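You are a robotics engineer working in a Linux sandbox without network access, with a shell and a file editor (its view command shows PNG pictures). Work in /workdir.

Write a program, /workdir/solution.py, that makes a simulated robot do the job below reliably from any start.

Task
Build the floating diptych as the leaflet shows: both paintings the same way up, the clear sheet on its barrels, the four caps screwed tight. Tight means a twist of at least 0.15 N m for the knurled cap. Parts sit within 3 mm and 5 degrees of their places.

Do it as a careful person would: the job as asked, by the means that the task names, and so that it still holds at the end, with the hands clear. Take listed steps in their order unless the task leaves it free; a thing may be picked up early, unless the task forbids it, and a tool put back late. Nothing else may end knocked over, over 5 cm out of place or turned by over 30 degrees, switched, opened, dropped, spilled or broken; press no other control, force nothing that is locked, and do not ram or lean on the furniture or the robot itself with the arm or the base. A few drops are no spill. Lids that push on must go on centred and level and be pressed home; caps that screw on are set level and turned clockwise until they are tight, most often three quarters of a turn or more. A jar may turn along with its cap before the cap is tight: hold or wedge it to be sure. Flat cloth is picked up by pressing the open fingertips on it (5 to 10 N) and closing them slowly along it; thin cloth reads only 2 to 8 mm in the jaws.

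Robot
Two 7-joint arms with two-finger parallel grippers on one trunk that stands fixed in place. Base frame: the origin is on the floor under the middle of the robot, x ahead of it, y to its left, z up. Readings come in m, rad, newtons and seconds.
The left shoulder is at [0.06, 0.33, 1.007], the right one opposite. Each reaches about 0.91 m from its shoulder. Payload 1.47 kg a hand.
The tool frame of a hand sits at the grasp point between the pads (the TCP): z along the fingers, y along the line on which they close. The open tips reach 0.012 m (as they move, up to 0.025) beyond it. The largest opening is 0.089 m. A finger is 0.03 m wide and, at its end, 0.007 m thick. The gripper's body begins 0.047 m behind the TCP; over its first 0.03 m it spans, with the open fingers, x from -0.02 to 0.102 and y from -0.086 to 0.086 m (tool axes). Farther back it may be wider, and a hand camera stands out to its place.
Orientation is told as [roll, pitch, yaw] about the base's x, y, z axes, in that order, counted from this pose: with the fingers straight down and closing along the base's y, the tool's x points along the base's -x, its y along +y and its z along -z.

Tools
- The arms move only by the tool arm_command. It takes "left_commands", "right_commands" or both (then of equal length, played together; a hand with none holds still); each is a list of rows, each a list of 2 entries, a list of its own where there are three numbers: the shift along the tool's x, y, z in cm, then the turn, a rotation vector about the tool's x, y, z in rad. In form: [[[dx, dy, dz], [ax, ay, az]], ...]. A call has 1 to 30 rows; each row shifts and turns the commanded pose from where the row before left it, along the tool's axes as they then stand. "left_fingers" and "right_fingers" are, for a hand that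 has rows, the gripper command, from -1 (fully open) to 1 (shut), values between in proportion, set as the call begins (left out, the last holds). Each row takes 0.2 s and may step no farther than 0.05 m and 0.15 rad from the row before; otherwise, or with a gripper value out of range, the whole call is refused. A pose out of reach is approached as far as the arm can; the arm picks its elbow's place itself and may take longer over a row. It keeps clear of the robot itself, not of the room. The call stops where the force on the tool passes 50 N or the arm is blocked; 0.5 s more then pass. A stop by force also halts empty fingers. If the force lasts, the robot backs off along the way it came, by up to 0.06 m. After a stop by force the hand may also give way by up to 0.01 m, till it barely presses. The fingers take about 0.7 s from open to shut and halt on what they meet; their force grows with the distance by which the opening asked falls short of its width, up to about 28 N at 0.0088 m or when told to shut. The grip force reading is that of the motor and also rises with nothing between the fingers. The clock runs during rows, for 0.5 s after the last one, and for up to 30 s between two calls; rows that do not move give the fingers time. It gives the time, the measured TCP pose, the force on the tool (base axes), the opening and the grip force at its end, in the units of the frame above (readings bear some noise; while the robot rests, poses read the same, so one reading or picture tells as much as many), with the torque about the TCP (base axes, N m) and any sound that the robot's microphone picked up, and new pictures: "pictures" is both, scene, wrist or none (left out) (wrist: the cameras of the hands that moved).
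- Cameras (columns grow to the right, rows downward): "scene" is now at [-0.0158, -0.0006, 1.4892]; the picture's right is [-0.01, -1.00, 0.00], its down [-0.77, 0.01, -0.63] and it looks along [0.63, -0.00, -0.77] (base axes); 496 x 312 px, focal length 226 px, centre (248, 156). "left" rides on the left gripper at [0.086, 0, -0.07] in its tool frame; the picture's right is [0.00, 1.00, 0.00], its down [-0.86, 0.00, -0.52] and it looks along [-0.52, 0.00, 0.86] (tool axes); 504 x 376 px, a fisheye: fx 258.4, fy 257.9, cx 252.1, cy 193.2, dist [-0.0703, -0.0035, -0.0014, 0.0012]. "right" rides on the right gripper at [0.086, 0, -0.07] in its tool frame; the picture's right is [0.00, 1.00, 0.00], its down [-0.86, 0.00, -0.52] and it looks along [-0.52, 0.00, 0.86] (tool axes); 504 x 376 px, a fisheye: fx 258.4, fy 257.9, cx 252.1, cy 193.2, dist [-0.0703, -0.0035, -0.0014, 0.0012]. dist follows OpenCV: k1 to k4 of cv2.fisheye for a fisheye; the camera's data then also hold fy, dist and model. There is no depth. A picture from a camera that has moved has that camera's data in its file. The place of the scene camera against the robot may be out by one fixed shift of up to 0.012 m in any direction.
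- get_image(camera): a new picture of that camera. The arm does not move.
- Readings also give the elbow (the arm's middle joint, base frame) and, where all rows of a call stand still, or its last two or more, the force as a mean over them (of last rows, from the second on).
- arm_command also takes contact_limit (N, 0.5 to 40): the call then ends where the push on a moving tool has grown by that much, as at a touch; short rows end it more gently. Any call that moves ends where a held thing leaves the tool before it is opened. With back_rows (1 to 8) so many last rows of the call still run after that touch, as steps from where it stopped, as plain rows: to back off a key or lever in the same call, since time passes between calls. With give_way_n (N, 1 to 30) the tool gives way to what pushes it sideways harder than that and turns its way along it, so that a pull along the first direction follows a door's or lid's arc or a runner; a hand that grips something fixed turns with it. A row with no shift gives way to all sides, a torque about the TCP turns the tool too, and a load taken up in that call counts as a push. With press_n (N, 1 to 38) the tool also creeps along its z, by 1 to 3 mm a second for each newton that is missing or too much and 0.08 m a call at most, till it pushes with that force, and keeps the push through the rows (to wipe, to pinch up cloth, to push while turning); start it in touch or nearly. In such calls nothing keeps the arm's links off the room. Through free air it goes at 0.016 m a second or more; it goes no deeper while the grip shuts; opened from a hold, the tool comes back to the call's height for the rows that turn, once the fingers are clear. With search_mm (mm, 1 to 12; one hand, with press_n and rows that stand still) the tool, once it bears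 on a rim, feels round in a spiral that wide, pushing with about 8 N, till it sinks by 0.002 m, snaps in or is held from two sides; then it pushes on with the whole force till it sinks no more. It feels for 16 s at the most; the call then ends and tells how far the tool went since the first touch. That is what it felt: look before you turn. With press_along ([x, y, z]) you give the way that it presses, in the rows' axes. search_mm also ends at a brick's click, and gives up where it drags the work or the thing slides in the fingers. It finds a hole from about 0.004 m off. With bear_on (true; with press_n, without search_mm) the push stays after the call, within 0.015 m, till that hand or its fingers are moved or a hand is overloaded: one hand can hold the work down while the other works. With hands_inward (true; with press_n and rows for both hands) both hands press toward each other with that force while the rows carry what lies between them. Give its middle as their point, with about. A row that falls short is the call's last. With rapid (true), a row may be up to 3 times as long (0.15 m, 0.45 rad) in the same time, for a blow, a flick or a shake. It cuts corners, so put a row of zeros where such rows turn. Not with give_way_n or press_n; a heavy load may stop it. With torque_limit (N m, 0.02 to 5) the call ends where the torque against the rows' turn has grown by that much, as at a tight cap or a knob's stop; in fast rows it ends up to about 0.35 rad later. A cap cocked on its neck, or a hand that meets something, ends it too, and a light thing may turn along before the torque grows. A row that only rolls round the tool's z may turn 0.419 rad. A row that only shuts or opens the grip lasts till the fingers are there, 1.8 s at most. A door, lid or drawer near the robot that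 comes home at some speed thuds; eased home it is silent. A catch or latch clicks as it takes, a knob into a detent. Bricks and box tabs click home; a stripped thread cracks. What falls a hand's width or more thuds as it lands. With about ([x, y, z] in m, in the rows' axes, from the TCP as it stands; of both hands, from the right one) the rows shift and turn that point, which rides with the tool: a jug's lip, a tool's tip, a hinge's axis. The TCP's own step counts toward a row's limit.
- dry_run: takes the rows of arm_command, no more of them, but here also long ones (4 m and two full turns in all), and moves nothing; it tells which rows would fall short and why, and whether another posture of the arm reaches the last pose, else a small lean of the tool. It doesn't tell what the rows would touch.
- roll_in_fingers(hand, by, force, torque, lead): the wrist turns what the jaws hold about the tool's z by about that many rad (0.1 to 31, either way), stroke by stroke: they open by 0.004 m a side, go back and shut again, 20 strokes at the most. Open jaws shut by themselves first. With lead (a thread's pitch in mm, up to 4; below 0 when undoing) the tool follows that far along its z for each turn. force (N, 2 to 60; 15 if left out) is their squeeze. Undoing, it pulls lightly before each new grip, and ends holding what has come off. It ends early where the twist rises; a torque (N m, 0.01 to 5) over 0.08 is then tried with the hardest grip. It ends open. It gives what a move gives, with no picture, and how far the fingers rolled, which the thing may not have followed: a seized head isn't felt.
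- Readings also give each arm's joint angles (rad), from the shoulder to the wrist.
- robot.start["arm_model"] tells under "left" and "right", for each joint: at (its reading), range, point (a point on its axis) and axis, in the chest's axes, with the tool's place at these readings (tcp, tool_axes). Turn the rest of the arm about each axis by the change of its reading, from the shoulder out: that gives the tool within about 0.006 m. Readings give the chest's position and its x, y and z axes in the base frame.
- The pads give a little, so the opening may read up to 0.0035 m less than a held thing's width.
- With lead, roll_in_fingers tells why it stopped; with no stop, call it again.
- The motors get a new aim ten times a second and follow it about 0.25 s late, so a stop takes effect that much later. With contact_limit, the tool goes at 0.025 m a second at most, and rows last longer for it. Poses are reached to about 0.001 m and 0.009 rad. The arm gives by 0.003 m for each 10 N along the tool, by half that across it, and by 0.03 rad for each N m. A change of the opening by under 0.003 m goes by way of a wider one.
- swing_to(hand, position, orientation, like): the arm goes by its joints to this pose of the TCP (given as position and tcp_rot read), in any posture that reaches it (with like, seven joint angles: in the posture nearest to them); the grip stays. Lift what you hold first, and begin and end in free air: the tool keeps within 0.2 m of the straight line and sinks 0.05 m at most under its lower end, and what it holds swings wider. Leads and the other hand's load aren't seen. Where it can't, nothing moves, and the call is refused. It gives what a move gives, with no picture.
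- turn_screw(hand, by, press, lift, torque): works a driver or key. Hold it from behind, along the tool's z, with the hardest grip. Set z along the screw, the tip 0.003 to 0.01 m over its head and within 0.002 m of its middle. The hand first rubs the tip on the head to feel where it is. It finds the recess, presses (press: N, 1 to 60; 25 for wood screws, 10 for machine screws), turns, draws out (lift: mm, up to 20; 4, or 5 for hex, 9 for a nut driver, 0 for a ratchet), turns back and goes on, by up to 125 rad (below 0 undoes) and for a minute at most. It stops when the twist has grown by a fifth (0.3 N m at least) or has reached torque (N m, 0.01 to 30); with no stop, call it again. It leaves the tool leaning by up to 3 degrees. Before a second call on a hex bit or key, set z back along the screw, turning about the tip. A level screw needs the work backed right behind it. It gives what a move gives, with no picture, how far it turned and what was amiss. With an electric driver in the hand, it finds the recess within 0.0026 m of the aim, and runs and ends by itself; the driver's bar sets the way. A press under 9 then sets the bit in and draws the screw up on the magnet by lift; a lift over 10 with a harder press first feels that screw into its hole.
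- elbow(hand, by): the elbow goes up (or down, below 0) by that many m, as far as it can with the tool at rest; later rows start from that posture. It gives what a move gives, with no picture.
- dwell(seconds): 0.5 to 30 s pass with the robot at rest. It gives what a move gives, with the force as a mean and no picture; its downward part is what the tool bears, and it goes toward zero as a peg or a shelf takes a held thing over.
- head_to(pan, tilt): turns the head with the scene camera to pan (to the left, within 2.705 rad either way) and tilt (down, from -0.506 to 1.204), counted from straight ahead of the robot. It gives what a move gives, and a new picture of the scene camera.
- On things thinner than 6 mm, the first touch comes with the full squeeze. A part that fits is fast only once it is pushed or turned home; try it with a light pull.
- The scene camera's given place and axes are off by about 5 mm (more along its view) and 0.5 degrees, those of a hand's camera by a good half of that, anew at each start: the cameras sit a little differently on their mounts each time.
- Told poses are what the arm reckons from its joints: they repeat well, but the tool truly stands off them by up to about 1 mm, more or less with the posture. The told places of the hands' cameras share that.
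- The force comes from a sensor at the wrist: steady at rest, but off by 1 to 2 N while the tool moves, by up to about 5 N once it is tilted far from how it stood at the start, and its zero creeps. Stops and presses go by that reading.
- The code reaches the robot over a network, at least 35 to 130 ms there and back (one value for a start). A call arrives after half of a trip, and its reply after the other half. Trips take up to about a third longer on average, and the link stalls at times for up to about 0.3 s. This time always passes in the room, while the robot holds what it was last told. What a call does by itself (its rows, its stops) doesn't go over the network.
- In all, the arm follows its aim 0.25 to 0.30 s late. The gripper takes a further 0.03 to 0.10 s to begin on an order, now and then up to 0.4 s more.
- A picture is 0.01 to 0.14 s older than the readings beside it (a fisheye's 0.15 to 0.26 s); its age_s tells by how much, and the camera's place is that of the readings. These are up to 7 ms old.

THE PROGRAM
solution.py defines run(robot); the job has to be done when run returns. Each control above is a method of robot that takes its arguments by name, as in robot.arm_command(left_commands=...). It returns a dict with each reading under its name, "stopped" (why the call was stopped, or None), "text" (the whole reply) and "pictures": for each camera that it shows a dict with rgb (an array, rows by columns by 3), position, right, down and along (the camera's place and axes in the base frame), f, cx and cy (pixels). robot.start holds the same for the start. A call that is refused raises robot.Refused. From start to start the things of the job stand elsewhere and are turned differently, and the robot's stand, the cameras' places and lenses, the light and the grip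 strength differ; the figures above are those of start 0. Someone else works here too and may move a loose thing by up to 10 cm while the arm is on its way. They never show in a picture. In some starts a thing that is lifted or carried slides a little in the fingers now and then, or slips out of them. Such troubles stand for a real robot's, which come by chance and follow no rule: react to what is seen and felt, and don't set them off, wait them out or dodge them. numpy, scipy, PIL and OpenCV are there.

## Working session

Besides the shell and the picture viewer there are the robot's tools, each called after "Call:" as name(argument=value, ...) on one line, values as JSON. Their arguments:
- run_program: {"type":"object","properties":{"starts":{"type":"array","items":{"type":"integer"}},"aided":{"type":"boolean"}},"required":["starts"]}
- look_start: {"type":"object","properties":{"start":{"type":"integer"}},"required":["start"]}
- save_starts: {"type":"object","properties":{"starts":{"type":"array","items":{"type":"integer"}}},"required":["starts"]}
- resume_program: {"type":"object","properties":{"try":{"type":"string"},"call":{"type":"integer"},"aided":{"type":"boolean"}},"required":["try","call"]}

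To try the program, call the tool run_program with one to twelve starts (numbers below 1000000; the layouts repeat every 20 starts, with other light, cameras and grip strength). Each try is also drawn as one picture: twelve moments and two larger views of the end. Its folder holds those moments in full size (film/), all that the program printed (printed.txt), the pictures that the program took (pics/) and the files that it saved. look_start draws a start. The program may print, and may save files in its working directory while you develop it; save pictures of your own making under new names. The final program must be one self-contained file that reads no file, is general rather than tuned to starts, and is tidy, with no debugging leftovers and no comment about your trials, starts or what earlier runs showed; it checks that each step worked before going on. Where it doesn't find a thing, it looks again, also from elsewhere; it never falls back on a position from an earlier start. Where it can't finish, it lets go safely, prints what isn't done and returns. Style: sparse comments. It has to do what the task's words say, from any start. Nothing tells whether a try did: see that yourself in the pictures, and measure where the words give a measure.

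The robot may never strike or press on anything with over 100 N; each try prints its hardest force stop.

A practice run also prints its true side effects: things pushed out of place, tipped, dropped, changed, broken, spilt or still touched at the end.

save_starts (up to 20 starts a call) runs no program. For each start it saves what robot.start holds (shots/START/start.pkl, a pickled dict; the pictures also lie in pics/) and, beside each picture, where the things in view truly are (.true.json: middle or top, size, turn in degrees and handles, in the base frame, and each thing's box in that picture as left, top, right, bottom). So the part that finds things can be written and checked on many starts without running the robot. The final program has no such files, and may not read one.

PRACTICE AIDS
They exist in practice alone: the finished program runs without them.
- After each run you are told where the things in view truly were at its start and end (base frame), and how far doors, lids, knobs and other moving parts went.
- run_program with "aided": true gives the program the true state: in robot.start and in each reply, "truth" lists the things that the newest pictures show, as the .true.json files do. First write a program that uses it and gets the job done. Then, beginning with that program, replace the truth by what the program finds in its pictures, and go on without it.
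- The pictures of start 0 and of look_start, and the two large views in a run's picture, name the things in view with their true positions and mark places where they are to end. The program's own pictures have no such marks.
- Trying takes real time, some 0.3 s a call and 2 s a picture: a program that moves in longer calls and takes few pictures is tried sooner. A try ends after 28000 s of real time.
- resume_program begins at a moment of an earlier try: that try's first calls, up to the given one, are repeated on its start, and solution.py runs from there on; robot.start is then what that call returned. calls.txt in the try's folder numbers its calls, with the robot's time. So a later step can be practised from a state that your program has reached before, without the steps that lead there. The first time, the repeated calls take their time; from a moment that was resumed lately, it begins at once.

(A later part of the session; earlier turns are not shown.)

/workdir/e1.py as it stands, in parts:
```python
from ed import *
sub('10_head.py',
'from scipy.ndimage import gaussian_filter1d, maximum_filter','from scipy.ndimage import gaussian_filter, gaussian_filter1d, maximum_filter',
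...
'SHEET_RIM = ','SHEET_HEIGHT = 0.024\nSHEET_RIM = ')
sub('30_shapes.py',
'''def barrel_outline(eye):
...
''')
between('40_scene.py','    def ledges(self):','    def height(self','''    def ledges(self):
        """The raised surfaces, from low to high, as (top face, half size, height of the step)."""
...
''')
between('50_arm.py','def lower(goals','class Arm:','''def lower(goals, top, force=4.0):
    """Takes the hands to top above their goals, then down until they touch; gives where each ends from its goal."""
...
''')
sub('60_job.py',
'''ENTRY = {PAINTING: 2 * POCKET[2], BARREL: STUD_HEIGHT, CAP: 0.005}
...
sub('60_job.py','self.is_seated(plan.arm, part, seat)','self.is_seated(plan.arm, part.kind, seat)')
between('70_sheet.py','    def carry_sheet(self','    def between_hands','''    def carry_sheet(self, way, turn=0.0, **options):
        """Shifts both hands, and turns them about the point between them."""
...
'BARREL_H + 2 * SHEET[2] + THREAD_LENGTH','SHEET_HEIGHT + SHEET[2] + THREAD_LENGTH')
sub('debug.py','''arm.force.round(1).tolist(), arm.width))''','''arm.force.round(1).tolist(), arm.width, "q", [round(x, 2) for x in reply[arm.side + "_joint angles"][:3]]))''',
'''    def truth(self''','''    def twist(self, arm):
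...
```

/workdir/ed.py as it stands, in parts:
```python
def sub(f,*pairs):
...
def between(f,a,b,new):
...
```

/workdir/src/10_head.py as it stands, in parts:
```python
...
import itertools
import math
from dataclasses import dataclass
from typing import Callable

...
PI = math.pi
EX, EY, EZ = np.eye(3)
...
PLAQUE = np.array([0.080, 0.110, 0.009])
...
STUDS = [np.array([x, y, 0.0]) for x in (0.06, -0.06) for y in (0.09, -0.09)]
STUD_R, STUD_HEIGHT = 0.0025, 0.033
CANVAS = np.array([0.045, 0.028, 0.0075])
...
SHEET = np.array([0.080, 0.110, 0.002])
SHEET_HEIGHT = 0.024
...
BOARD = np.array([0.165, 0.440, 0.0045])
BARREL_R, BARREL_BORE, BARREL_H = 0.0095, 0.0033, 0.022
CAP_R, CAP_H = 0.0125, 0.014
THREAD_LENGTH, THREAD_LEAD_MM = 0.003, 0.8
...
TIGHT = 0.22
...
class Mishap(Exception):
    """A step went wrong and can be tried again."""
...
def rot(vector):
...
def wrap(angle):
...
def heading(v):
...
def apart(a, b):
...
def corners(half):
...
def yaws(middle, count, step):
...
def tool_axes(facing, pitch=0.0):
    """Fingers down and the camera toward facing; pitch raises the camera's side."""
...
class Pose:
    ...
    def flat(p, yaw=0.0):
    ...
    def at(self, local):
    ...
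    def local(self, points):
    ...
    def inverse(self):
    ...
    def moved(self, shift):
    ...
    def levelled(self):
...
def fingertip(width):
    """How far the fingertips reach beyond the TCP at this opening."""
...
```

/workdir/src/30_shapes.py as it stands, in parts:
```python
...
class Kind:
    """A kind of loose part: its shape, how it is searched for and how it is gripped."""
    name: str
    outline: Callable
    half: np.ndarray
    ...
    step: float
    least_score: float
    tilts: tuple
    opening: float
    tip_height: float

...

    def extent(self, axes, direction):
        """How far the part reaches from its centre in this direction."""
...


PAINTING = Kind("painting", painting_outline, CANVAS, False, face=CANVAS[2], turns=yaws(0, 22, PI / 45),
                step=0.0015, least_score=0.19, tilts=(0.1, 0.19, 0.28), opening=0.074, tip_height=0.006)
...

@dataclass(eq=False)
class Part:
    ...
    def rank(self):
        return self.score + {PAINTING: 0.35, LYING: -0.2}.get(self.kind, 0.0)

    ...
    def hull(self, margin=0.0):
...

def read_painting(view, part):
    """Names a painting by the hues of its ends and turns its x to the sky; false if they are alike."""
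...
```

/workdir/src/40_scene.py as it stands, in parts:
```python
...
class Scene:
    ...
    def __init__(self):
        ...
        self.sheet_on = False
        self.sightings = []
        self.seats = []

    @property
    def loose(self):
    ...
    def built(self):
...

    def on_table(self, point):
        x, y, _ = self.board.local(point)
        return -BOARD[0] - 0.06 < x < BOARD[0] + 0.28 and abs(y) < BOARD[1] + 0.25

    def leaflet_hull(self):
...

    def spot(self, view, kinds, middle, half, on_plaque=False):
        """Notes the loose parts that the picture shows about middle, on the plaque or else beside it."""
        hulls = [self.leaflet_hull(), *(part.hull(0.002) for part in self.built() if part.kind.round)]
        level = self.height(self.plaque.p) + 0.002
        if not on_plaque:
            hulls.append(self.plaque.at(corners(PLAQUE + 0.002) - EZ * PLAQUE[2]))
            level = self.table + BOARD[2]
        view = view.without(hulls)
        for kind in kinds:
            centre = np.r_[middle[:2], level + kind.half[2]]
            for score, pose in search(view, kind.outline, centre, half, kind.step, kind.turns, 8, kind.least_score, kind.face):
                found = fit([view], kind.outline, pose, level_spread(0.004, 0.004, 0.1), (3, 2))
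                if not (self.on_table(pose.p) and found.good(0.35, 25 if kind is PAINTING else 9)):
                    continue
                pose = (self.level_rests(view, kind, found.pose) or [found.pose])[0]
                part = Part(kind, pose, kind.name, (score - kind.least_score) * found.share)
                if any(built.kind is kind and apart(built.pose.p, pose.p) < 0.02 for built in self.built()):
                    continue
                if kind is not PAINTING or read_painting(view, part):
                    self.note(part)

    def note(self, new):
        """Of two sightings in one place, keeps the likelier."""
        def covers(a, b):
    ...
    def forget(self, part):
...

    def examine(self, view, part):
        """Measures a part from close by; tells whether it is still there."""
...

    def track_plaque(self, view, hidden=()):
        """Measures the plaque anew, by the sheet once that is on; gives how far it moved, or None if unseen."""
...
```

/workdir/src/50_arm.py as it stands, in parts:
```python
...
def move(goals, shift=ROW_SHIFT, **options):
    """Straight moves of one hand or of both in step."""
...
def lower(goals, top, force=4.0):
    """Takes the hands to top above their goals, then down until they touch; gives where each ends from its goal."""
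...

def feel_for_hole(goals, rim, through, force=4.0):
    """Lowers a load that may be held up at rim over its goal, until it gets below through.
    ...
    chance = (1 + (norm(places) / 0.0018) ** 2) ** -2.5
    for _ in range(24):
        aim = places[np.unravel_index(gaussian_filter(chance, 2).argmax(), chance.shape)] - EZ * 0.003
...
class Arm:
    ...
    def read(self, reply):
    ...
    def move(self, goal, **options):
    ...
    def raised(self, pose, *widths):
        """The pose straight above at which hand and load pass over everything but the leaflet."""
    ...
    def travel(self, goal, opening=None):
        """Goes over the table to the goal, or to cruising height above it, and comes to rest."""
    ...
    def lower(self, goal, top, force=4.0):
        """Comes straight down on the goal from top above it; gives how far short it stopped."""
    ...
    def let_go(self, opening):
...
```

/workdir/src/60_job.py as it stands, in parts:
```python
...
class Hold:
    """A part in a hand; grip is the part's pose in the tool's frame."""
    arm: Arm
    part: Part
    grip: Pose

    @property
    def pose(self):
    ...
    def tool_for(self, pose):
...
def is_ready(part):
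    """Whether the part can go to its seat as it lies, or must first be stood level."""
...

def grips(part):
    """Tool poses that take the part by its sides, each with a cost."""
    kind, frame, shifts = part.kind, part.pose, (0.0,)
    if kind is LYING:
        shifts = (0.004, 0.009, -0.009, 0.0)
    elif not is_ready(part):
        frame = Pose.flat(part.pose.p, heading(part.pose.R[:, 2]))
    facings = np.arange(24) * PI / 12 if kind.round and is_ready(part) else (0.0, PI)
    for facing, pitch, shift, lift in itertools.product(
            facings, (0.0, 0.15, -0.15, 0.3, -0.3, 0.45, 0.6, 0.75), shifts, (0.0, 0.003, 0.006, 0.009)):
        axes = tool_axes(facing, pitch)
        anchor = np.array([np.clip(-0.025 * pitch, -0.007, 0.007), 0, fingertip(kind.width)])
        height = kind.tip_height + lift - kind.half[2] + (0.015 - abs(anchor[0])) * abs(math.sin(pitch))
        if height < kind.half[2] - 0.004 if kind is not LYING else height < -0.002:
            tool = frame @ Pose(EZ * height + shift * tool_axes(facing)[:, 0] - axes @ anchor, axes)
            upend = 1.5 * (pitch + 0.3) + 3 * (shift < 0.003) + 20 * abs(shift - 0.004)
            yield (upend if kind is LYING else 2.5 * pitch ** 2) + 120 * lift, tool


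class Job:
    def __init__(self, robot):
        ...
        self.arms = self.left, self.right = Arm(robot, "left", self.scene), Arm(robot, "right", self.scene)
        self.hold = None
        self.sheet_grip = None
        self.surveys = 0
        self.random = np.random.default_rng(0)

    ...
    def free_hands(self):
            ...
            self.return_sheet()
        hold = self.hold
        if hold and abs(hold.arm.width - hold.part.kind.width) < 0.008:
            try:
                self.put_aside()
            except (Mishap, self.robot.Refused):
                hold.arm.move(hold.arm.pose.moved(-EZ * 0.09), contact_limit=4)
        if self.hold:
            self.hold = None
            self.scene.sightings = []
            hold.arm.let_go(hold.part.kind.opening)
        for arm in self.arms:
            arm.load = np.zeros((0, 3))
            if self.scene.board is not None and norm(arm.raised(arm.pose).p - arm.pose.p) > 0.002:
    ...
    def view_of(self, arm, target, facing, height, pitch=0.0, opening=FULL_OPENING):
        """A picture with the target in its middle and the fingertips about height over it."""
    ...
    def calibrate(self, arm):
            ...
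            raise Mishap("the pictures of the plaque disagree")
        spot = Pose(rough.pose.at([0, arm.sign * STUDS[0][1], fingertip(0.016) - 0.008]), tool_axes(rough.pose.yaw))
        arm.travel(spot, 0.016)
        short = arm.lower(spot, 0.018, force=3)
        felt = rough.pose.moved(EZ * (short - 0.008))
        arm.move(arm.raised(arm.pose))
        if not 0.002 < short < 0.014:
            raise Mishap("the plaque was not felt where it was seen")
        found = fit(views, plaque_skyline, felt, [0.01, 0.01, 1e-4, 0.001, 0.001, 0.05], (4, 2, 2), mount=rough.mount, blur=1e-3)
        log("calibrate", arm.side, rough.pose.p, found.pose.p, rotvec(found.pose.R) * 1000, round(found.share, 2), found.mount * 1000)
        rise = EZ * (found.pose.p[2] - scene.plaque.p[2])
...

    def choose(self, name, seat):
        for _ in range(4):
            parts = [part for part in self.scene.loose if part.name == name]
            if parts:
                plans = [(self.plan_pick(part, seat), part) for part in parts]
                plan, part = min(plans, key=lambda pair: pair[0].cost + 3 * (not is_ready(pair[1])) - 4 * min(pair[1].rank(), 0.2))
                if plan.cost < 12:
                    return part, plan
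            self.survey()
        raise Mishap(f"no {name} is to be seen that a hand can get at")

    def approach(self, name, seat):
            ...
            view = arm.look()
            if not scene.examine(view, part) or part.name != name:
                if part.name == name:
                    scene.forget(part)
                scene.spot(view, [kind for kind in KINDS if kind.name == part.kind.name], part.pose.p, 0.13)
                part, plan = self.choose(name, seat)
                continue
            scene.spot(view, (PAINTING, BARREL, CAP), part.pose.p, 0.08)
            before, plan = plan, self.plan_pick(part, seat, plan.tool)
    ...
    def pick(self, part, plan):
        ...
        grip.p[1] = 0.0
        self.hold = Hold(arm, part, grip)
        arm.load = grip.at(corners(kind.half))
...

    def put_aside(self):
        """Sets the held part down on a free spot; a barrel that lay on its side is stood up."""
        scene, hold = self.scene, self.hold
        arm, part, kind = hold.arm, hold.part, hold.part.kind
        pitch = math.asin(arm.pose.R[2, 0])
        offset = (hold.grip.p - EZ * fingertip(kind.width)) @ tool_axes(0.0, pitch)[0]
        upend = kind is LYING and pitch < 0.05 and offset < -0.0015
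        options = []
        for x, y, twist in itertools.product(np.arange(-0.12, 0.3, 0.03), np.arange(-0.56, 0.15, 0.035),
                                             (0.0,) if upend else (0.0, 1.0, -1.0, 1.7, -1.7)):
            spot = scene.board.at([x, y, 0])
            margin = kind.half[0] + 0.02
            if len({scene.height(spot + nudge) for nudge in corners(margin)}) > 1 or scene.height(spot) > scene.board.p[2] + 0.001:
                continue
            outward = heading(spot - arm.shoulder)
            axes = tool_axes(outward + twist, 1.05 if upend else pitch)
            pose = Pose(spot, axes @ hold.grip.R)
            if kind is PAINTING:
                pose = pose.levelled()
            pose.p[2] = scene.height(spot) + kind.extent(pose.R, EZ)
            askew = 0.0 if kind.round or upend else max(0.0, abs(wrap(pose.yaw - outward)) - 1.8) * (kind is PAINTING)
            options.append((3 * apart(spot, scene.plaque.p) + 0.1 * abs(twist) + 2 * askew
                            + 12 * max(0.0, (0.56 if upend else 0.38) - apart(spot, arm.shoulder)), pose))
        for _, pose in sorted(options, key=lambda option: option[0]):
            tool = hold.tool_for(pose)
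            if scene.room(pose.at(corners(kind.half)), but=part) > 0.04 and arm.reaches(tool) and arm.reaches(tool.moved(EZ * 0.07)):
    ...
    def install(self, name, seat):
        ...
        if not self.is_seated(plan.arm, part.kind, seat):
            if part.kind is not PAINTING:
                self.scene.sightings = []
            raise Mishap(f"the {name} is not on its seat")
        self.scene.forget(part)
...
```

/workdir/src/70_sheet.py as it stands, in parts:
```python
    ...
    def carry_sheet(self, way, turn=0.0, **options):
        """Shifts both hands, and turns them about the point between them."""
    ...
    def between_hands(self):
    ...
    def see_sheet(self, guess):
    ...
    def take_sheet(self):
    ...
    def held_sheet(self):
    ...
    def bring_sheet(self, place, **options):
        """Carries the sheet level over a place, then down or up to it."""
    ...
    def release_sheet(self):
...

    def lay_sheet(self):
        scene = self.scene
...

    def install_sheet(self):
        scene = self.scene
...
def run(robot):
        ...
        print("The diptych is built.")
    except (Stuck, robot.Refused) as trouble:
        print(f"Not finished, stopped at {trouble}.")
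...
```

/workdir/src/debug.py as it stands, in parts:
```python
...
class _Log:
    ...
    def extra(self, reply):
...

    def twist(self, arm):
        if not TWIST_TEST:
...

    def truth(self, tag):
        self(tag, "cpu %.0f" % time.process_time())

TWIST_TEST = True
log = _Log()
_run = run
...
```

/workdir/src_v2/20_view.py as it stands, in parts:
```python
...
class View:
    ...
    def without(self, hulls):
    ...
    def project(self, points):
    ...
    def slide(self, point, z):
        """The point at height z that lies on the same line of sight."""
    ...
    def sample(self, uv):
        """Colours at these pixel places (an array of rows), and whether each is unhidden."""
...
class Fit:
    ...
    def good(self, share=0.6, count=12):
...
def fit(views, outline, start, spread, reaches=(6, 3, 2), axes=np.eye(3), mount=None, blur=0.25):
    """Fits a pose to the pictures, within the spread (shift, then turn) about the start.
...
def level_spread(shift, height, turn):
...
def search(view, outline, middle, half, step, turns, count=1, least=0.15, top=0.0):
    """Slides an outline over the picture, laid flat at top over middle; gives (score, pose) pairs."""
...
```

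View /workdir/v/a.png

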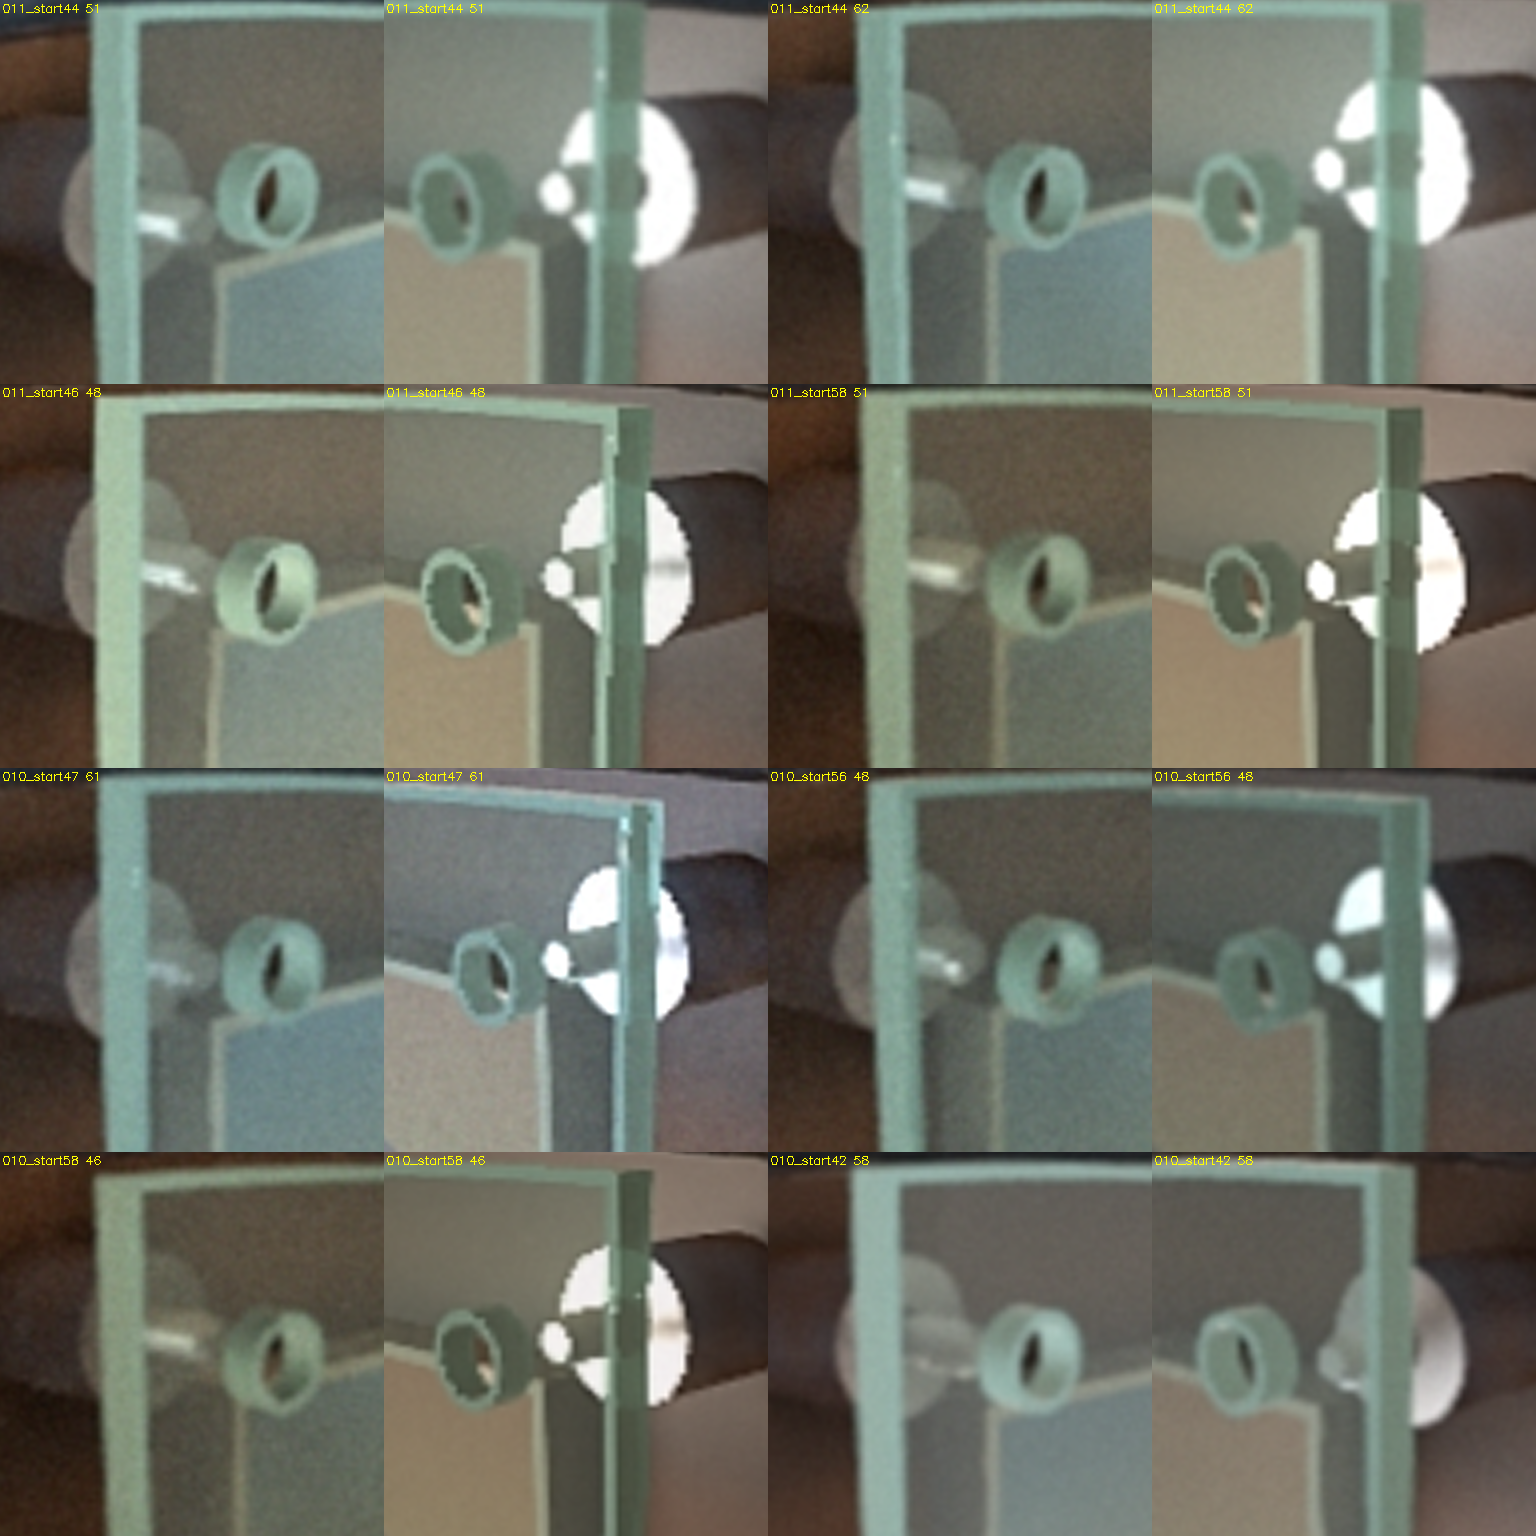

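```bash
cd /workdir; cp -r src src_v3; python - <<'E'
from ed import *
sub('debug.py','TWIST_TEST = True\n','')
between('debug.py','    def twist(self, arm):','    def truth(self','')
sub('50_arm.py','def feel_for_hole(goals, rim, through, force=4.0):','def feel_for_hole(goals, rim, through, force=4.0, probes=24):','for _ in range(24):','for _ in range(probes):')
# ---- sheet
between('70_sheet.py','    def lay_sheet(self):','    def install_sheet','''    def aim_sheet(self):
        """Gives the hands' poses that seat the sheet, measured where it leaves the plaque's far edge in view."""
        scene = self.scene
        for _ in range(4):
            lookout = Pose.flat([-0.015, 0, STUD_HEIGHT + SHEET[2] + 0.008])
            self.bring_sheet(scene.plaque @ lookout, rest=2)
            views, sheet = self.see_sheet(self.held_sheet())
            self.sheet_grip = self.between_hands().inverse() @ sheet
            plaque = fit(views, plaque_outline, scene.plaque, level_spread(0.002, 0.001, 0.015), (6, 3, 2), blur=1e-3)
            log("sheet over plaque", (plaque.pose.p - scene.plaque.p) * 1000, round(plaque.pose.yaw, 4), round(plaque.share, 2), plaque.count, "off", (sheet.p - plaque.pose.at(lookout.p)) * 1000, round(sheet.yaw - plaque.pose.yaw, 4))
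            if not plaque.good(0.4, 30):
                raise Mishap("the plaque is not under the sheet")
            scene.plaque = Pose(np.r_[plaque.pose.p[:2], scene.plaque.p[2]], plaque.pose.R)
            if max(apart(sheet.at(stud), scene.plaque.at(lookout.p + stud)) for stud in STUDS) < 0.0015:
                break
        way = scene.plaque.moved(EZ * SHEET_HEIGHT) @ Pose.flat(sheet.p, sheet.yaw).inverse()
        return {arm: way @ arm.pose for arm in self.arms}

    def lay_sheet(self):
        self.take_sheet()
        self.carry_sheet(EZ * 0.025, shift=0.015)
        rim = STUD_HEIGHT - BARREL_H
        for probes in (6, 12, 18):
            goals = self.aim_sheet()
            move({arm: goal.moved(EZ * (rim + 0.008)) for arm, goal in goals.items()}, shift=0.008, rest=1)
            if feel_for_hole(goals, rim + 0.002, rim / 2, force=3, probes=probes):
                return self.release_sheet()
            self.carry_sheet(EZ * 0.008, shift=0.008)
        raise Mishap("the sheet won't go over the studs")

''')
sub('70_sheet.py','''        for _ in range(4):
            reply = self.robot.roll_in_fingers(hand=arm.side, by=15, force=20, torque=TIGHT, lead=THREAD_LEAD_MM)
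            arm.read(reply)
            log("roll", arm.side, arm.pose.p, reply["clock"], log.extra(reply))
            if "torque asked" in reply["text"]:
                break
        else:
            raise Mishap("the cap turns without getting tight")
        log.twist(arm)
''','''        for _ in range(7):
            reply = self.robot.roll_in_fingers(hand=arm.side, by=15, force=20, torque=TIGHT, lead=THREAD_LEAD_MM)
            arm.read(reply)
            log("roll", arm.side, arm.pose.p, reply["clock"], log.extra(reply))
            rolled = re.search(r"fingers.rolled: *(-?[0-9.]+)", reply["text"])
            if "torque asked" in reply["text"] and (not rolled or float(rolled[1]) < 0.25):
                break
        else:
            raise Mishap("the cap turns without getting tight")
''','except (Stuck, robot.Refused) as trouble:','except (Stuck, Mishap, robot.Refused) as trouble:')
sub('10_head.py','import math\n','import math\nimport re\n')
# ---- calibration touch
sub('60_job.py','''        spot = Pose(rough.pose.at([0, arm.sign * STUDS[0][1], fingertip(0.016) - 0.008]), tool_axes(rough.pose.yaw))
        arm.travel(spot, 0.016)
        short = arm.lower(spot, 0.018, force=3)
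        felt = rough.pose.moved(EZ * (short - 0.008))
        arm.move(arm.raised(arm.pose))
        if not 0.002 < short < 0.014:
            raise Mishap("the plaque was not felt where it was seen")
        found = fit(views, plaque_skyline, felt, [0.01, 0.01, 1e-4, 0.001, 0.001, 0.05], (4, 2, 2), mount=rough.mount, blur=1e-3)
''','''        spot = Pose(rough.pose.at([0, arm.sign * STUDS[0][1], fingertip(0.016) - 0.016]), tool_axes(rough.pose.yaw))
        arm.travel(spot, 0.016)
        above = arm.lower(spot, 0.032, force=3) - 0.016
        arm.move(arm.raised(arm.pose))
        if abs(above) > 0.013:
            raise Mishap("the plaque was not felt where it was seen")
        found = fit(views, plaque_skyline, rough.pose.moved(EZ * above), [0.01, 0.01, 1e-4, 0.001, 0.001, 0.05],
                    (10, 4, 2, 2), mount=rough.mount, blur=1e-3)
        if not found.good(0.7, 200):
            raise Mishap("the plaque's felt height doesn't agree with its pictures")
''')
E
grep -h "calibrate " runs/01[01]*/log.txt | cut -c1-170; grep -h -B3 "not felt" runs/01[01]*/log.txt | cut -c1-200
```

```text
17 calibrate left [0.5840 0.0210 0.7669] [0.5840 0.0209 0.7666] [0.6 -0.4 2.2] 0.95 [0.5 2.1 -0.1 -1.2 3.4 2.9]
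34 calibrate right [0.5848 0.0208 0.7684] [0.5847 0.0209 0.7658] [-1.2 -1.0 -8.3] 0.96 [2.9 -2.6 1.3 2.3 -10.0 17.9]
17 calibrate left [0.5343 0.0214 0.7647] [0.5342 0.0213 0.7662] [0.8 -0.5 2.6] 0.96 [1.7 1.8 -0.7 -2.3 3.9 -2.7]
34 calibrate right [0.5351 0.0193 0.7673] [0.5351 0.0193 0.7666] [-0.3 -0.4 -3.6] 0.97 [0.7 -0.5 2.3 -2.5 1.4 -0.6]
17 calibrate left [0.4844 0.1197 0.7647] [0.4845 0.1198 0.7666] [-0.9 1.0 2.0] 0.97 [-1.6 -1.1 -0.4 1.0 4.3 -2.5]
34 calibrate right [0.4851 0.1196 0.7719] [0.4852 0.1197 0.7678] [-0.2 1.9 2.7] 0.97 [-1.2 -2.1 0.5 3.7 3.6 -9.8]
18 calibrate left [0.4344 0.1201 0.7630] [0.4344 0.1200 0.7664] [1.0 -0.6 6.4] 0.93 [-1.8 2.0 1.1 5.5 12.5 -10.9]
77 calibrate right [0.4349 0.1194 0.7629] [0.4349 0.1193 0.7666] [0.4 0.8 -1.7] 0.98 [0.2 -1.4 -7.5 -1.3 -0.8 1.0]
18 calibrate left [0.5845 -0.0299 0.7704] [0.5845 -0.0300 0.7667] [0.6 -0.8 -1.4] 0.95 [3.2 1.0 0.9 -2.8 2.7 -0.6]
35 calibrate right [0.5853 -0.0309 0.7648] [0.5853 -0.0310 0.7677] [1.8 -0.1 -4.1] 0.96 [2.5 -0.6 -3.9 1.2 -5.8 8.6]
17 calibrate left [0.5344 0.1198 0.7656] [0.5344 0.1198 0.7668] [0.4 -0.3 -3.8] 0.98 [3.8 1.4 -0.7 3.8 -9.6 0.3]
34 calibrate right [0.5343 0.1204 0.7690] [0.5342 0.1202 0.7670] [0.8 0.5 -2.7] 0.96 [0.7 0.2 -2.0 3.1 -0.2 6.4]
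22 calibrate left [0.5842 0.0211 0.7669] [0.5843 0.0211 0.7666] [0.0 0.7 3.0] 0.96 [0.7 1.9 -0.0 -2.6 2.4 2.1]
45 calibrate right [0.5844 0.0207 0.7719] [0.5844 0.0209 0.7660] [-1.2595 0.1808 -0.0695] 0.96 [2.5 -2.7 1.2 1.2 -8.4 10.2]
22 calibrate left [0.5343 0.0211 0.7646] [0.5343 0.0211 0.7660] [0.6 -0.8 1.4] 0.96 [2.1 2.1 -0.6 -1.2 2.5 -1.7]
45 calibrate right [0.5351 0.0193 0.7665] [0.5351 0.0193 0.7665] [0.7 -0.7 -2.3] 0.97 [0.9 -0.9 2.4 -3.8 0.8 -1.6]
22 calibrate left [0.4844 0.1197 0.7659] [0.4844 0.1198 0.7667] [-0.7 0.1 2.9] 0.94 [-1.9 -0.1 -0.7 4.1 5.8 -3.4]
41 calibrate right [0.4852 0.1195 0.7695] [0.4852 0.1195 0.7676] [0.1804 -0.4935 -0.6160] 0.99 [-1.7 -2.3 0.6 2.4 5.6 -4.8]
22 calibrate left [0.5851 0.1201 0.7668] [0.5851 0.1201 0.7668] [0.1780 -0.2096 -0.6437] 0.97 [-2.9 -2.6 -4.7 7.3 -2.3 3.6]
40 calibrate right [0.5857 0.1214 0.7723] [0.5857 0.1215 0.7684] [0.0 -0.5 3.5] 0.98 [0.1 2.0 -5.0 -0.0 -1.0 4.4]
22 calibrate left [0.5343 0.1199 0.7676] [0.5343 0.1198 0.7670] [0.3 0.1 1.8] 0.97 [3.2 1.2 -1.2 2.5 -6.8 -3.5]
54 calibrate right [0.5342 0.1202 0.7683] [0.5343 0.1202 0.7670] [1.0 1.6 1.1] 0.98 [0.6 -0.2 -2.4 2.0 0.0 2.8]
22 calibrate left [0.5850 0.0202 0.7708] [0.5850 0.0203 0.7671] [-1.4 -0.1 3.4] 0.97 [-0.3 0.4 -2.7 -2.0 2.1 6.9]
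45 calibrate right [0.5851 0.0197 0.7702] [0.5850 0.0197 0.7669] [0.2 -0.6 -3.8] 0.97 [1.4 -0.9 2.1 5.8 -3.4 -1.1]
22 calibrate left [0.6353 0.0202 0.7697] [0.6353 0.0202 0.7668] [-0.2 -0.2 -3.8] 0.97 [-0.8 -1.4 1.3 -3.5 1.2 6.4]
45 calibrate right [0.6358 0.0206 0.7659] [0.6358 0.0204 0.7663] [2.3 0.4 1.4] 0.98 [-0.3 -0.7 -5.5 -2.4 3.3 -2.5]
42 calibrate left [0.4853 0.0197 0.7659] [0.4852 0.0197 0.7670] [-0.7 -1.4 -0.1] 0.96 [1.9 0.1 3.4 0.1 2.2 -3.4]
61 calibrate right [0.4847 0.0205 0.7645] [0.4846 0.0205 0.7669] [-0.5 -0.4 2.7] 0.97 [1.5 -0.3 2.9 -1.4 -0.3 -4.4]
33    move ((r [0.4347 0.0292 0.7923] (0.2 -0.2 -0.6) 3 (-0.3 0.2 0.1) 0.0165))  64 
34    move ((r [0.4341 0.0305 0.7921] (-0.4 1.1 17.2) 7 (0.3 -0.1 0.3) 0.0165)) {'contact_limit': 3} 65.5 stopped in row 4 (right hand): TOUCH; the commanded pose now lies on t
35    move ((r [0.4335 0.0291 0.8438] (-0.6 -1.4 -0.1) 2 (-0.1 0 -0.6) 0.0165))  66.5 
35 MISHAP calibrating the right camera the plaque was not felt where it was seen
--
47    move ((r [0.4346 0.0296 0.7934] (-0.3 0.1 -0.4) 7 (-0.2 0.2 -0.5) 0.0157))  89.5 
48    move ((r [0.4347 0.0301 0.7920] (-0.2 0.6 16.2) 4 (0.1 -0.3 -0.1) 0.0157)) {'contact_limit': 3} 91 stopped in row 5 (right hand): TOUCH; the commanded pose now lies on t
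49    move ((r [0.4352 0.0290 0.8440] (0.5 -1.1 0.1) 3 (-0.1 0.1 -0.7) 0.0157))  92.1 
49 MISHAP calibrating the right camera the plaque was not felt where it was seen
--
61    move ((r [0.4347 0.0296 0.7921] (-0.1 0.2 -0.3) 6 (-0.1 0 -0.3) 0.0159))  114.3 
62    move ((r [0.4347 0.0294 0.7917] (-0.1 0 17.3) 5 (-0.3 0 0.2) 0.0165)) {'contact_limit': 3} 115.8 stopped in row 4 (right hand): TOUCH; the commanded pose now lies on t
63    move ((r [0.4347 0.0286 0.8438] (0 -0.8 0) 8 (-0.1 -0.1 -0.4) 0.0159))  117 
63 MISHAP calibrating the right camera the plaque was not felt where it was seen
--
38    move ((r [0.5345 0.0300 0.8093] (-0.4 -0.3 0.3) 4 (-0.2 0.3 0.4) 0.0156 q (0.56 0.6 0.1)))  68.9 
39    move ((r [0.5351 0.0307 0.7924] (0.2 0.4 1.4) 3 (0.1 0.1 0.5) 0.0156 q (0.56 0.64 0.1))) {'contact_limit': 3} 71.1 stopped in row 7 (right hand): TOUCH; the commanded pose now lies on t
40    move ((r [0.5348 0.0302 0.8446] (-0.3 -0.5 0.1) 2 (0.4 0.4 0.4) 0.0156 q (0.56 0.55 0.11)))  72.3 
40 MISHAP calibrating the right camera the plaque was not felt where it was seen
--
20    move ((l [0.4857 0.1097 0.8092] (0.5 0.2 -0.1) 2 (0.2 -0.4 0.2) 0.0156 q (0.3 0.27 0.18)))  35.1 
21    move ((l [0.4849 0.1091 0.7926] (-0.3 -0.4 1.3) 4 (-0.1 -0.2 0.8) 0.0156 q (0.3 0.31 0.17))) {'contact_limit': 3} 37.4 stopped in row 7 (left hand): TOUCH; the commanded pose now lies on th
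22    move ((l [0.4847 0.1088 0.8445] (-0.2 -0.3 0.1) 3 (0.2 -0.1 0.3) 0.0156 q (0.29 0.2 0.19)))  38.5 
22 MISHAP calibrating the left camera the plaque was not felt where it was seen
```

```bash
cd /workdir; python - <<'E'
from ed import *
sub('30_shapes.py','''    least_score: float
    tilts: tuple
''','''    least_score: float
    least_share: float
    tilts: tuple
''')
between('30_shapes.py','PAINTING = Kind(','@dataclass(eq=False)','''PAINTING = Kind("painting", painting_outline, CANVAS, False, face=CANVAS[2], turns=yaws(0, 22, PI / 45), step=0.0015,
                least_score=0.19, least_share=0.8, tilts=(0.1, 0.19, 0.28), opening=0.074, tip_height=0.006)
BARREL = Kind("barrel", barrel_outline, np.array([BARREL_R, BARREL_R, BARREL_H / 2]), True, face=BARREL_H / 2,
              turns=[np.eye(3)], step=0.0012, least_score=0.45, least_share=0.75, tilts=(), opening=0.034,
              tip_height=0.007)
LYING = Kind("barrel", lying_barrel_outline, np.array([BARREL_H / 2, BARREL_R, BARREL_R]), False, face=0.0,
             turns=yaws(0, 6, PI / 13), step=0.0015, least_score=0.5, least_share=0.55, tilts=(), opening=0.036,
             tip_height=0.003)
CAP = Kind("cap", cap_outline, np.array([CAP_R, CAP_R, CAP_H / 2]), True, face=0.0, turns=[np.eye(3)], step=0.0015,
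           least_score=0.6, least_share=0.6, tilts=(0.58,), opening=0.042, tip_height=0.003)
KINDS = (PAINTING, BARREL, LYING, CAP)


''')
sub('30_shapes.py','return self.score + {PAINTING: 0.35, LYING: -0.2}.get(self.kind, 0.0)','return self.score + 0.35 * (self.kind is PAINTING)',
'''def read_painting(view, part):''','''def is_brassy(view, pose):
    colours, _ = view.sample(view.project(pose.p + np.r_[corners(0.003), corners(0.006)])[None])
    red, _, blue = np.log(colours[0].T + 3)
    return np.percentile(red - blue, 80) > 0.35


def read_painting(view, part):''')

sub('40_scene.py','''        self.sightings = []
        self.seats = []
''','''        self.sightings = []
        self.refuted = []
        self.seats = []
''')
between('40_scene.py','    def spot(self','    def note(self','''    def spot(self, view, kinds, middle, half, on_plaque=False):
        """Notes the loose parts that the picture shows about middle, on the plaque or else beside it."""
        hulls = [self.leaflet_hull(), *(part.hull(0.002) for part in self.built() if part.kind.round)]
        level = self.height(self.plaque.p) + 0.002
        if not on_plaque:
            hulls.append(self.plaque.at(corners(PLAQUE + 0.002) - EZ * PLAQUE[2]))
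            level = self.table + BOARD[2]
        view = view.without(hulls)
        for kind in kinds:
            centre = np.r_[middle[:2], level + kind.half[2]]
            for score, pose in search(view, kind.outline, centre, half, kind.step, kind.turns, 8, kind.least_score, kind.face):
                found = fit([view], kind.outline, pose, level_spread(0.004, 0.004, 0.1), (3, 2))
                if not (self.may_lie_at(pose.p) and found.good(0.35, 25 if kind is PAINTING else 9)):
                    continue
                pose = (self.level_rests(view, kind, found.pose) or [found.pose])[0]
                if any(built.kind is kind and apart(built.pose.p, pose.p) < 0.02 for built in self.built()):
                    continue
                doubts = sum(old.kind.name == kind.name and apart(old.pose.p, pose.p) < 0.02 for old in self.refuted)
                part = Part(kind, pose, kind.name, (score - kind.least_score) * found.share - 0.15 * doubts)
                if read_painting(view, part) if kind is PAINTING else not (kind is LYING and is_brassy(view, pose)):
                    self.note(part)

''')
sub('40_scene.py','''    def on_table(self, point):
        x, y, _ = self.board.local(point)
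        return -BOARD[0] - 0.06 < x < BOARD[0] + 0.28 and abs(y) < BOARD[1] + 0.25
''','''    def may_lie_at(self, point):
        x, y, _ = self.board.local(point)
        under_sheet = (np.abs(self.sheet.local(point)) < SHEET - 0.015)[:2].all() and not self.sheet_on
        return -BOARD[0] - 0.06 < x < BOARD[0] + 0.28 and abs(y) < BOARD[1] + 0.25 and not under_sheet
''')
between('40_scene.py','    def examine(self','    def track_plaque','''    def readings(self, view, kind, guess):
        """Fits of a part near the guess, standing level or leaning on a ledge, as (merit, kind, fit)."""
        turns = yaws(guess.yaw, 3, 0.05) if kind is PAINTING else kind.turns
        for score, seen in search(view, kind.outline, guess.p, 0.014, 0.001, turns, top=kind.face):
            if kind is not PAINTING and score < kind.least_score - 0.1 or kind is LYING and is_brassy(view, seen):
                return
            level_rests, tipped_rests = self.level_rests(view, kind, seen), self.tipped_rests(view, kind, seen)
            for rest in level_rests:
                level = fit([view], kind.outline, rest, level_spread(0.003, 0.001, 0.1), (3, 2, 2))
                merit = level.share + 0.06 - 50 * abs(level.pose.p[2] - rest.p[2])
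                level.pose.p = view.slide(level.pose.at(EZ * kind.face), rest.p[2] + kind.face) - EZ * kind.face
                yield merit, kind, level
            for rest in tipped_rests + [seen] * (kind is PAINTING or not (tipped_rests or level_rests)):
                for _, pose in search(view, kind.outline, rest.p, 0.008, 0.001, [rest.R], top=kind.face):
                    tipped = fit([view], kind.outline, pose, [0.004, 0.004, 0.002, 0.1, 0.1, 0.05], (5, 4, 3, 2, 2))
                    yield tipped.share, kind, tipped

    def tumbled_painting(self, view, middle, half):
        """The best fit of a painting that may lie askew on top of other things."""
        view = view.without(part.hull(0.001) for part in self.built())
        best, floor = Fit(Pose.flat(middle), 0.0, 0, None), self.height(middle) + CANVAS[2]
        for rise, lean in itertools.product((0.0, 0.012, -0.012, 0.024), (0 * EX, EX, -EX, EY, -EY)):
            turns = [turn @ rot(0.25 * lean) for turn in PAINTING.turns]
            for _, pose in search(view, painting_outline, np.r_[middle[:2], floor + rise], half, 0.002, turns, 2, top=CANVAS[2]):
                found = fit([view], painting_outline, pose, [0.004, 0.004, 0.006, 0.15, 0.15, 0.05], (6, 5, 4, 3, 2, 2))
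                best = found if found.count > best.count else best
            if best.good(0.95, 80):
                break
        log("tumbled", best.pose.p, round(best.pose.tilt, 2), round(best.share, 2), best.count)
        return best

    def examine(self, view, part):
        """Measures a part from close by; tells whether it is still there."""
        view = view.without([self.leaflet_hull(), *(built.hull() for built in self.built() if built.kind.round)])
        kinds = (BARREL, LYING, CAP) if part.name == "barrel" else (part.kind,)
        tries = [entry for kind in kinds for entry in self.readings(view, kind, part.pose)]
        log("examine", part.name, [(k.name[0] + "L" * (k is LYING), round(float(m), 2), round(f.pose.tilt, 2), round(f.share, 2), f.count) for m, k, f in tries])
        if part.kind is PAINTING and not any(found.good(0.9) for _, _, found in tries):
            found = self.tumbled_painting(view, part.pose.p, 0.04)
            tries.append((found.share - 0.05, PAINTING, found))
        tries = [entry for entry in tries if entry[2].good(entry[1].least_share)]
        if not tries:
            self.refuted.append(part)
            return False
        _, part.kind, best = max(tries, key=lambda entry: entry[0])
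        part.pose, part.name, part.score = best.pose, part.kind.name, 1.0
        log("  is", part.name, part.pose.p, round(part.pose.yaw, 2), round(part.pose.tilt, 2))
        return part.kind is not PAINTING or read_painting(view, part)

''')

# ---- job
sub('60_job.py','''    arm: Arm
    part: Part
    grip: Pose
''','''    arm: Arm
    part: Part
    grip: Pose
    pitch: float = 0.0
''')
between('60_job.py','def grips(part):','class Job:','''def grips(part):
    """Tool poses that take the part by its sides, each with a cost.

    A lying barrel is best taken near one end with the camera's side lowered, so that it can be upended.
    """
    kind = part.kind
    frame = Pose.flat(part.pose.p, heading(part.pose.R[:, 2])) if kind.round and not is_ready(part) else part.pose
    facings = np.arange(24) * PI / 12 if kind.round and is_ready(part) else (0.0, PI)
    for facing, pitch, lift in itertools.product(
            facings, (0.0, 0.15, -0.15, 0.3, -0.3, 0.45, 0.6, 0.75), (0.0, 0.003, 0.006, 0.009)):
        along, cost = np.clip(-0.025 * pitch, -0.007, 0.007), 2.5 * pitch ** 2 + 3 * (kind is LYING)
        if kind is LYING and pitch <= 0:
            along, cost = -0.0055 - 0.006 * pitch, 2 * (pitch + 0.3)
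        height = kind.tip_height + lift - kind.half[2] + 0.015 * abs(math.sin(pitch)) + along * math.sin(pitch)
        if height < (0.0 if kind is LYING else kind.half[2] - 0.004):
            axes = tool_axes(facing, pitch)
            yield cost + 120 * lift, frame @ Pose(EZ * height - axes @ [along, 0, fingertip(kind.width)], axes)


''')
sub('60_job.py','''        self.hold = None
        self.sheet_grip = None
''','''        self.hold = None
        self.lost = None
        self.sheet_grip = None
''')
between('60_job.py','        hold = self.hold\n        if hold and abs','        for arm in self.arms:\n            arm.load','''        hold = self.hold
        if hold and abs(hold.arm.width - hold.part.kind.width) < 0.006:
            try:
                self.put_aside()
            except (Mishap, self.robot.Refused):
                hold.arm.move(hold.arm.pose.moved(-EZ * 0.09), contact_limit=4)
        if self.hold:
            hold.part.pose = hold.pose
            self.hold, self.lost = None, (hold.arm, hold.part)
            hold.arm.let_go(hold.part.kind.opening)
''')
sub('60_job.py','''    def choose(self, name, seat):
        for _ in range(4):
''','''    def look_for(self, arm, part):
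        """Looks below the place where a part was last held."""
        scene, self.lost = self.scene, None
        scene.forget(part)
        spot = np.r_[part.pose.p[:2], scene.height(part.pose.p)]
        view = self.view_of(arm, spot, heading(spot - arm.shoulder), 0.12)
        scene.track_plaque(view)
        if part.kind is PAINTING:
            found = scene.tumbled_painting(view, spot, 0.09)
            part = Part(PAINTING, found.pose, part.name)
            if found.good(PAINTING.least_share, 50) and read_painting(view, part):
                return scene.note(part)
        for on_plaque in (False, True):
            scene.spot(view, [kind for kind in KINDS if kind.name == part.kind.name], spot, 0.15, on_plaque)

    def choose(self, name, seat):
        if self.lost:
            self.look_for(*self.lost)
        for _ in range(4):
''','''            if not scene.examine(view, part) or part.name != name:
                if part.name == name:
                    scene.forget(part)
                scene.spot(view, [kind for kind in KINDS if kind.name == part.kind.name], part.pose.p, 0.13)
''','''            there = scene.examine(view, part)
            if not there or part.name != name:
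                if not there:
                    scene.forget(part)
                scene.spot(view, KINDS, part.pose.p, 0.13)
''','scene.spot(view, (PAINTING, BARREL, CAP), part.pose.p, 0.08)','scene.spot(view, KINDS, part.pose.p, 0.08)',
'self.hold = Hold(arm, part, grip)','self.hold = Hold(arm, part, grip, math.asin(plan.tool.R[2, 0]))',
'''            if part.kind is not PAINTING:
                self.scene.sightings = []
            raise Mishap(f"the {name} is not on its seat")''','''            self.lost = plan.arm, part
            raise Mishap(f"the {name} is not on its seat")''')
between('60_job.py','    def put_aside(self):','        for _, pose in sorted(options, key=lambda option: option[0]):\n            tool = hold.tool_for(pose)','''    def put_aside(self):
        """Sets the held part down on a free spot; a barrel that lay on its side is stood up."""
        scene, hold = self.scene, self.hold
        arm, part, kind = hold.arm, hold.part, hold.part.kind
        upend = kind is LYING and hold.pitch < 0.05
        pitch = min(hold.pitch + 1.4, 1.2) if upend else hold.pitch
        twists = (-1.6 * arm.sign,) if upend else (0.0, 1.0, -1.0, 1.7, -1.7)
        options = []
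        for x, y, twist in itertools.product(np.arange(-0.12, 0.3, 0.03), np.arange(-0.56, 0.15, 0.035), twists):
            spot = scene.board.at([x, y, 0])
            floors = {scene.height(spot + nudge) for nudge in corners(kind.half[0] + 0.02)}
            if len(floors) > 1 or max(floors) > scene.board.p[2] + 0.001:
                continue
            outward = heading(spot - arm.shoulder)
            pose = Pose(spot, tool_axes(outward + twist, pitch) @ hold.grip.R)
            pose = pose.levelled() if kind is PAINTING else pose
            pose.p[2] = max(floors) + kind.extent(pose.R, EZ)
            askew = max(0.0, abs(wrap(pose.yaw - outward)) - 1.8) * (kind is PAINTING)
            cramped = max(0.0, (0.44 if upend else 0.38) - apart(spot, arm.shoulder))
            options.append((3 * apart(spot, scene.plaque.p) + 0.1 * abs(twist) + 2 * askew + 12 * cramped, pose))
''')
E
python build.py; python chk.py
```

```text
1760 lines
unused local tip in finger_blocks
unused local half in finger_blocks
unused local out in turned_outline
unused local run in turned_outline
unused local tint in lying_barrel_outline
unused local ranked in loose
unused local back in leaflet_hull
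unused local covers in note
unused local lean in tumbled_painting
unused local count in move
unused local heights in lower
unused local goal in lower
unused local middle in carry_sheet
unused local way in aim_sheet
unused local s in picture
unused globals []
long lines 38
```

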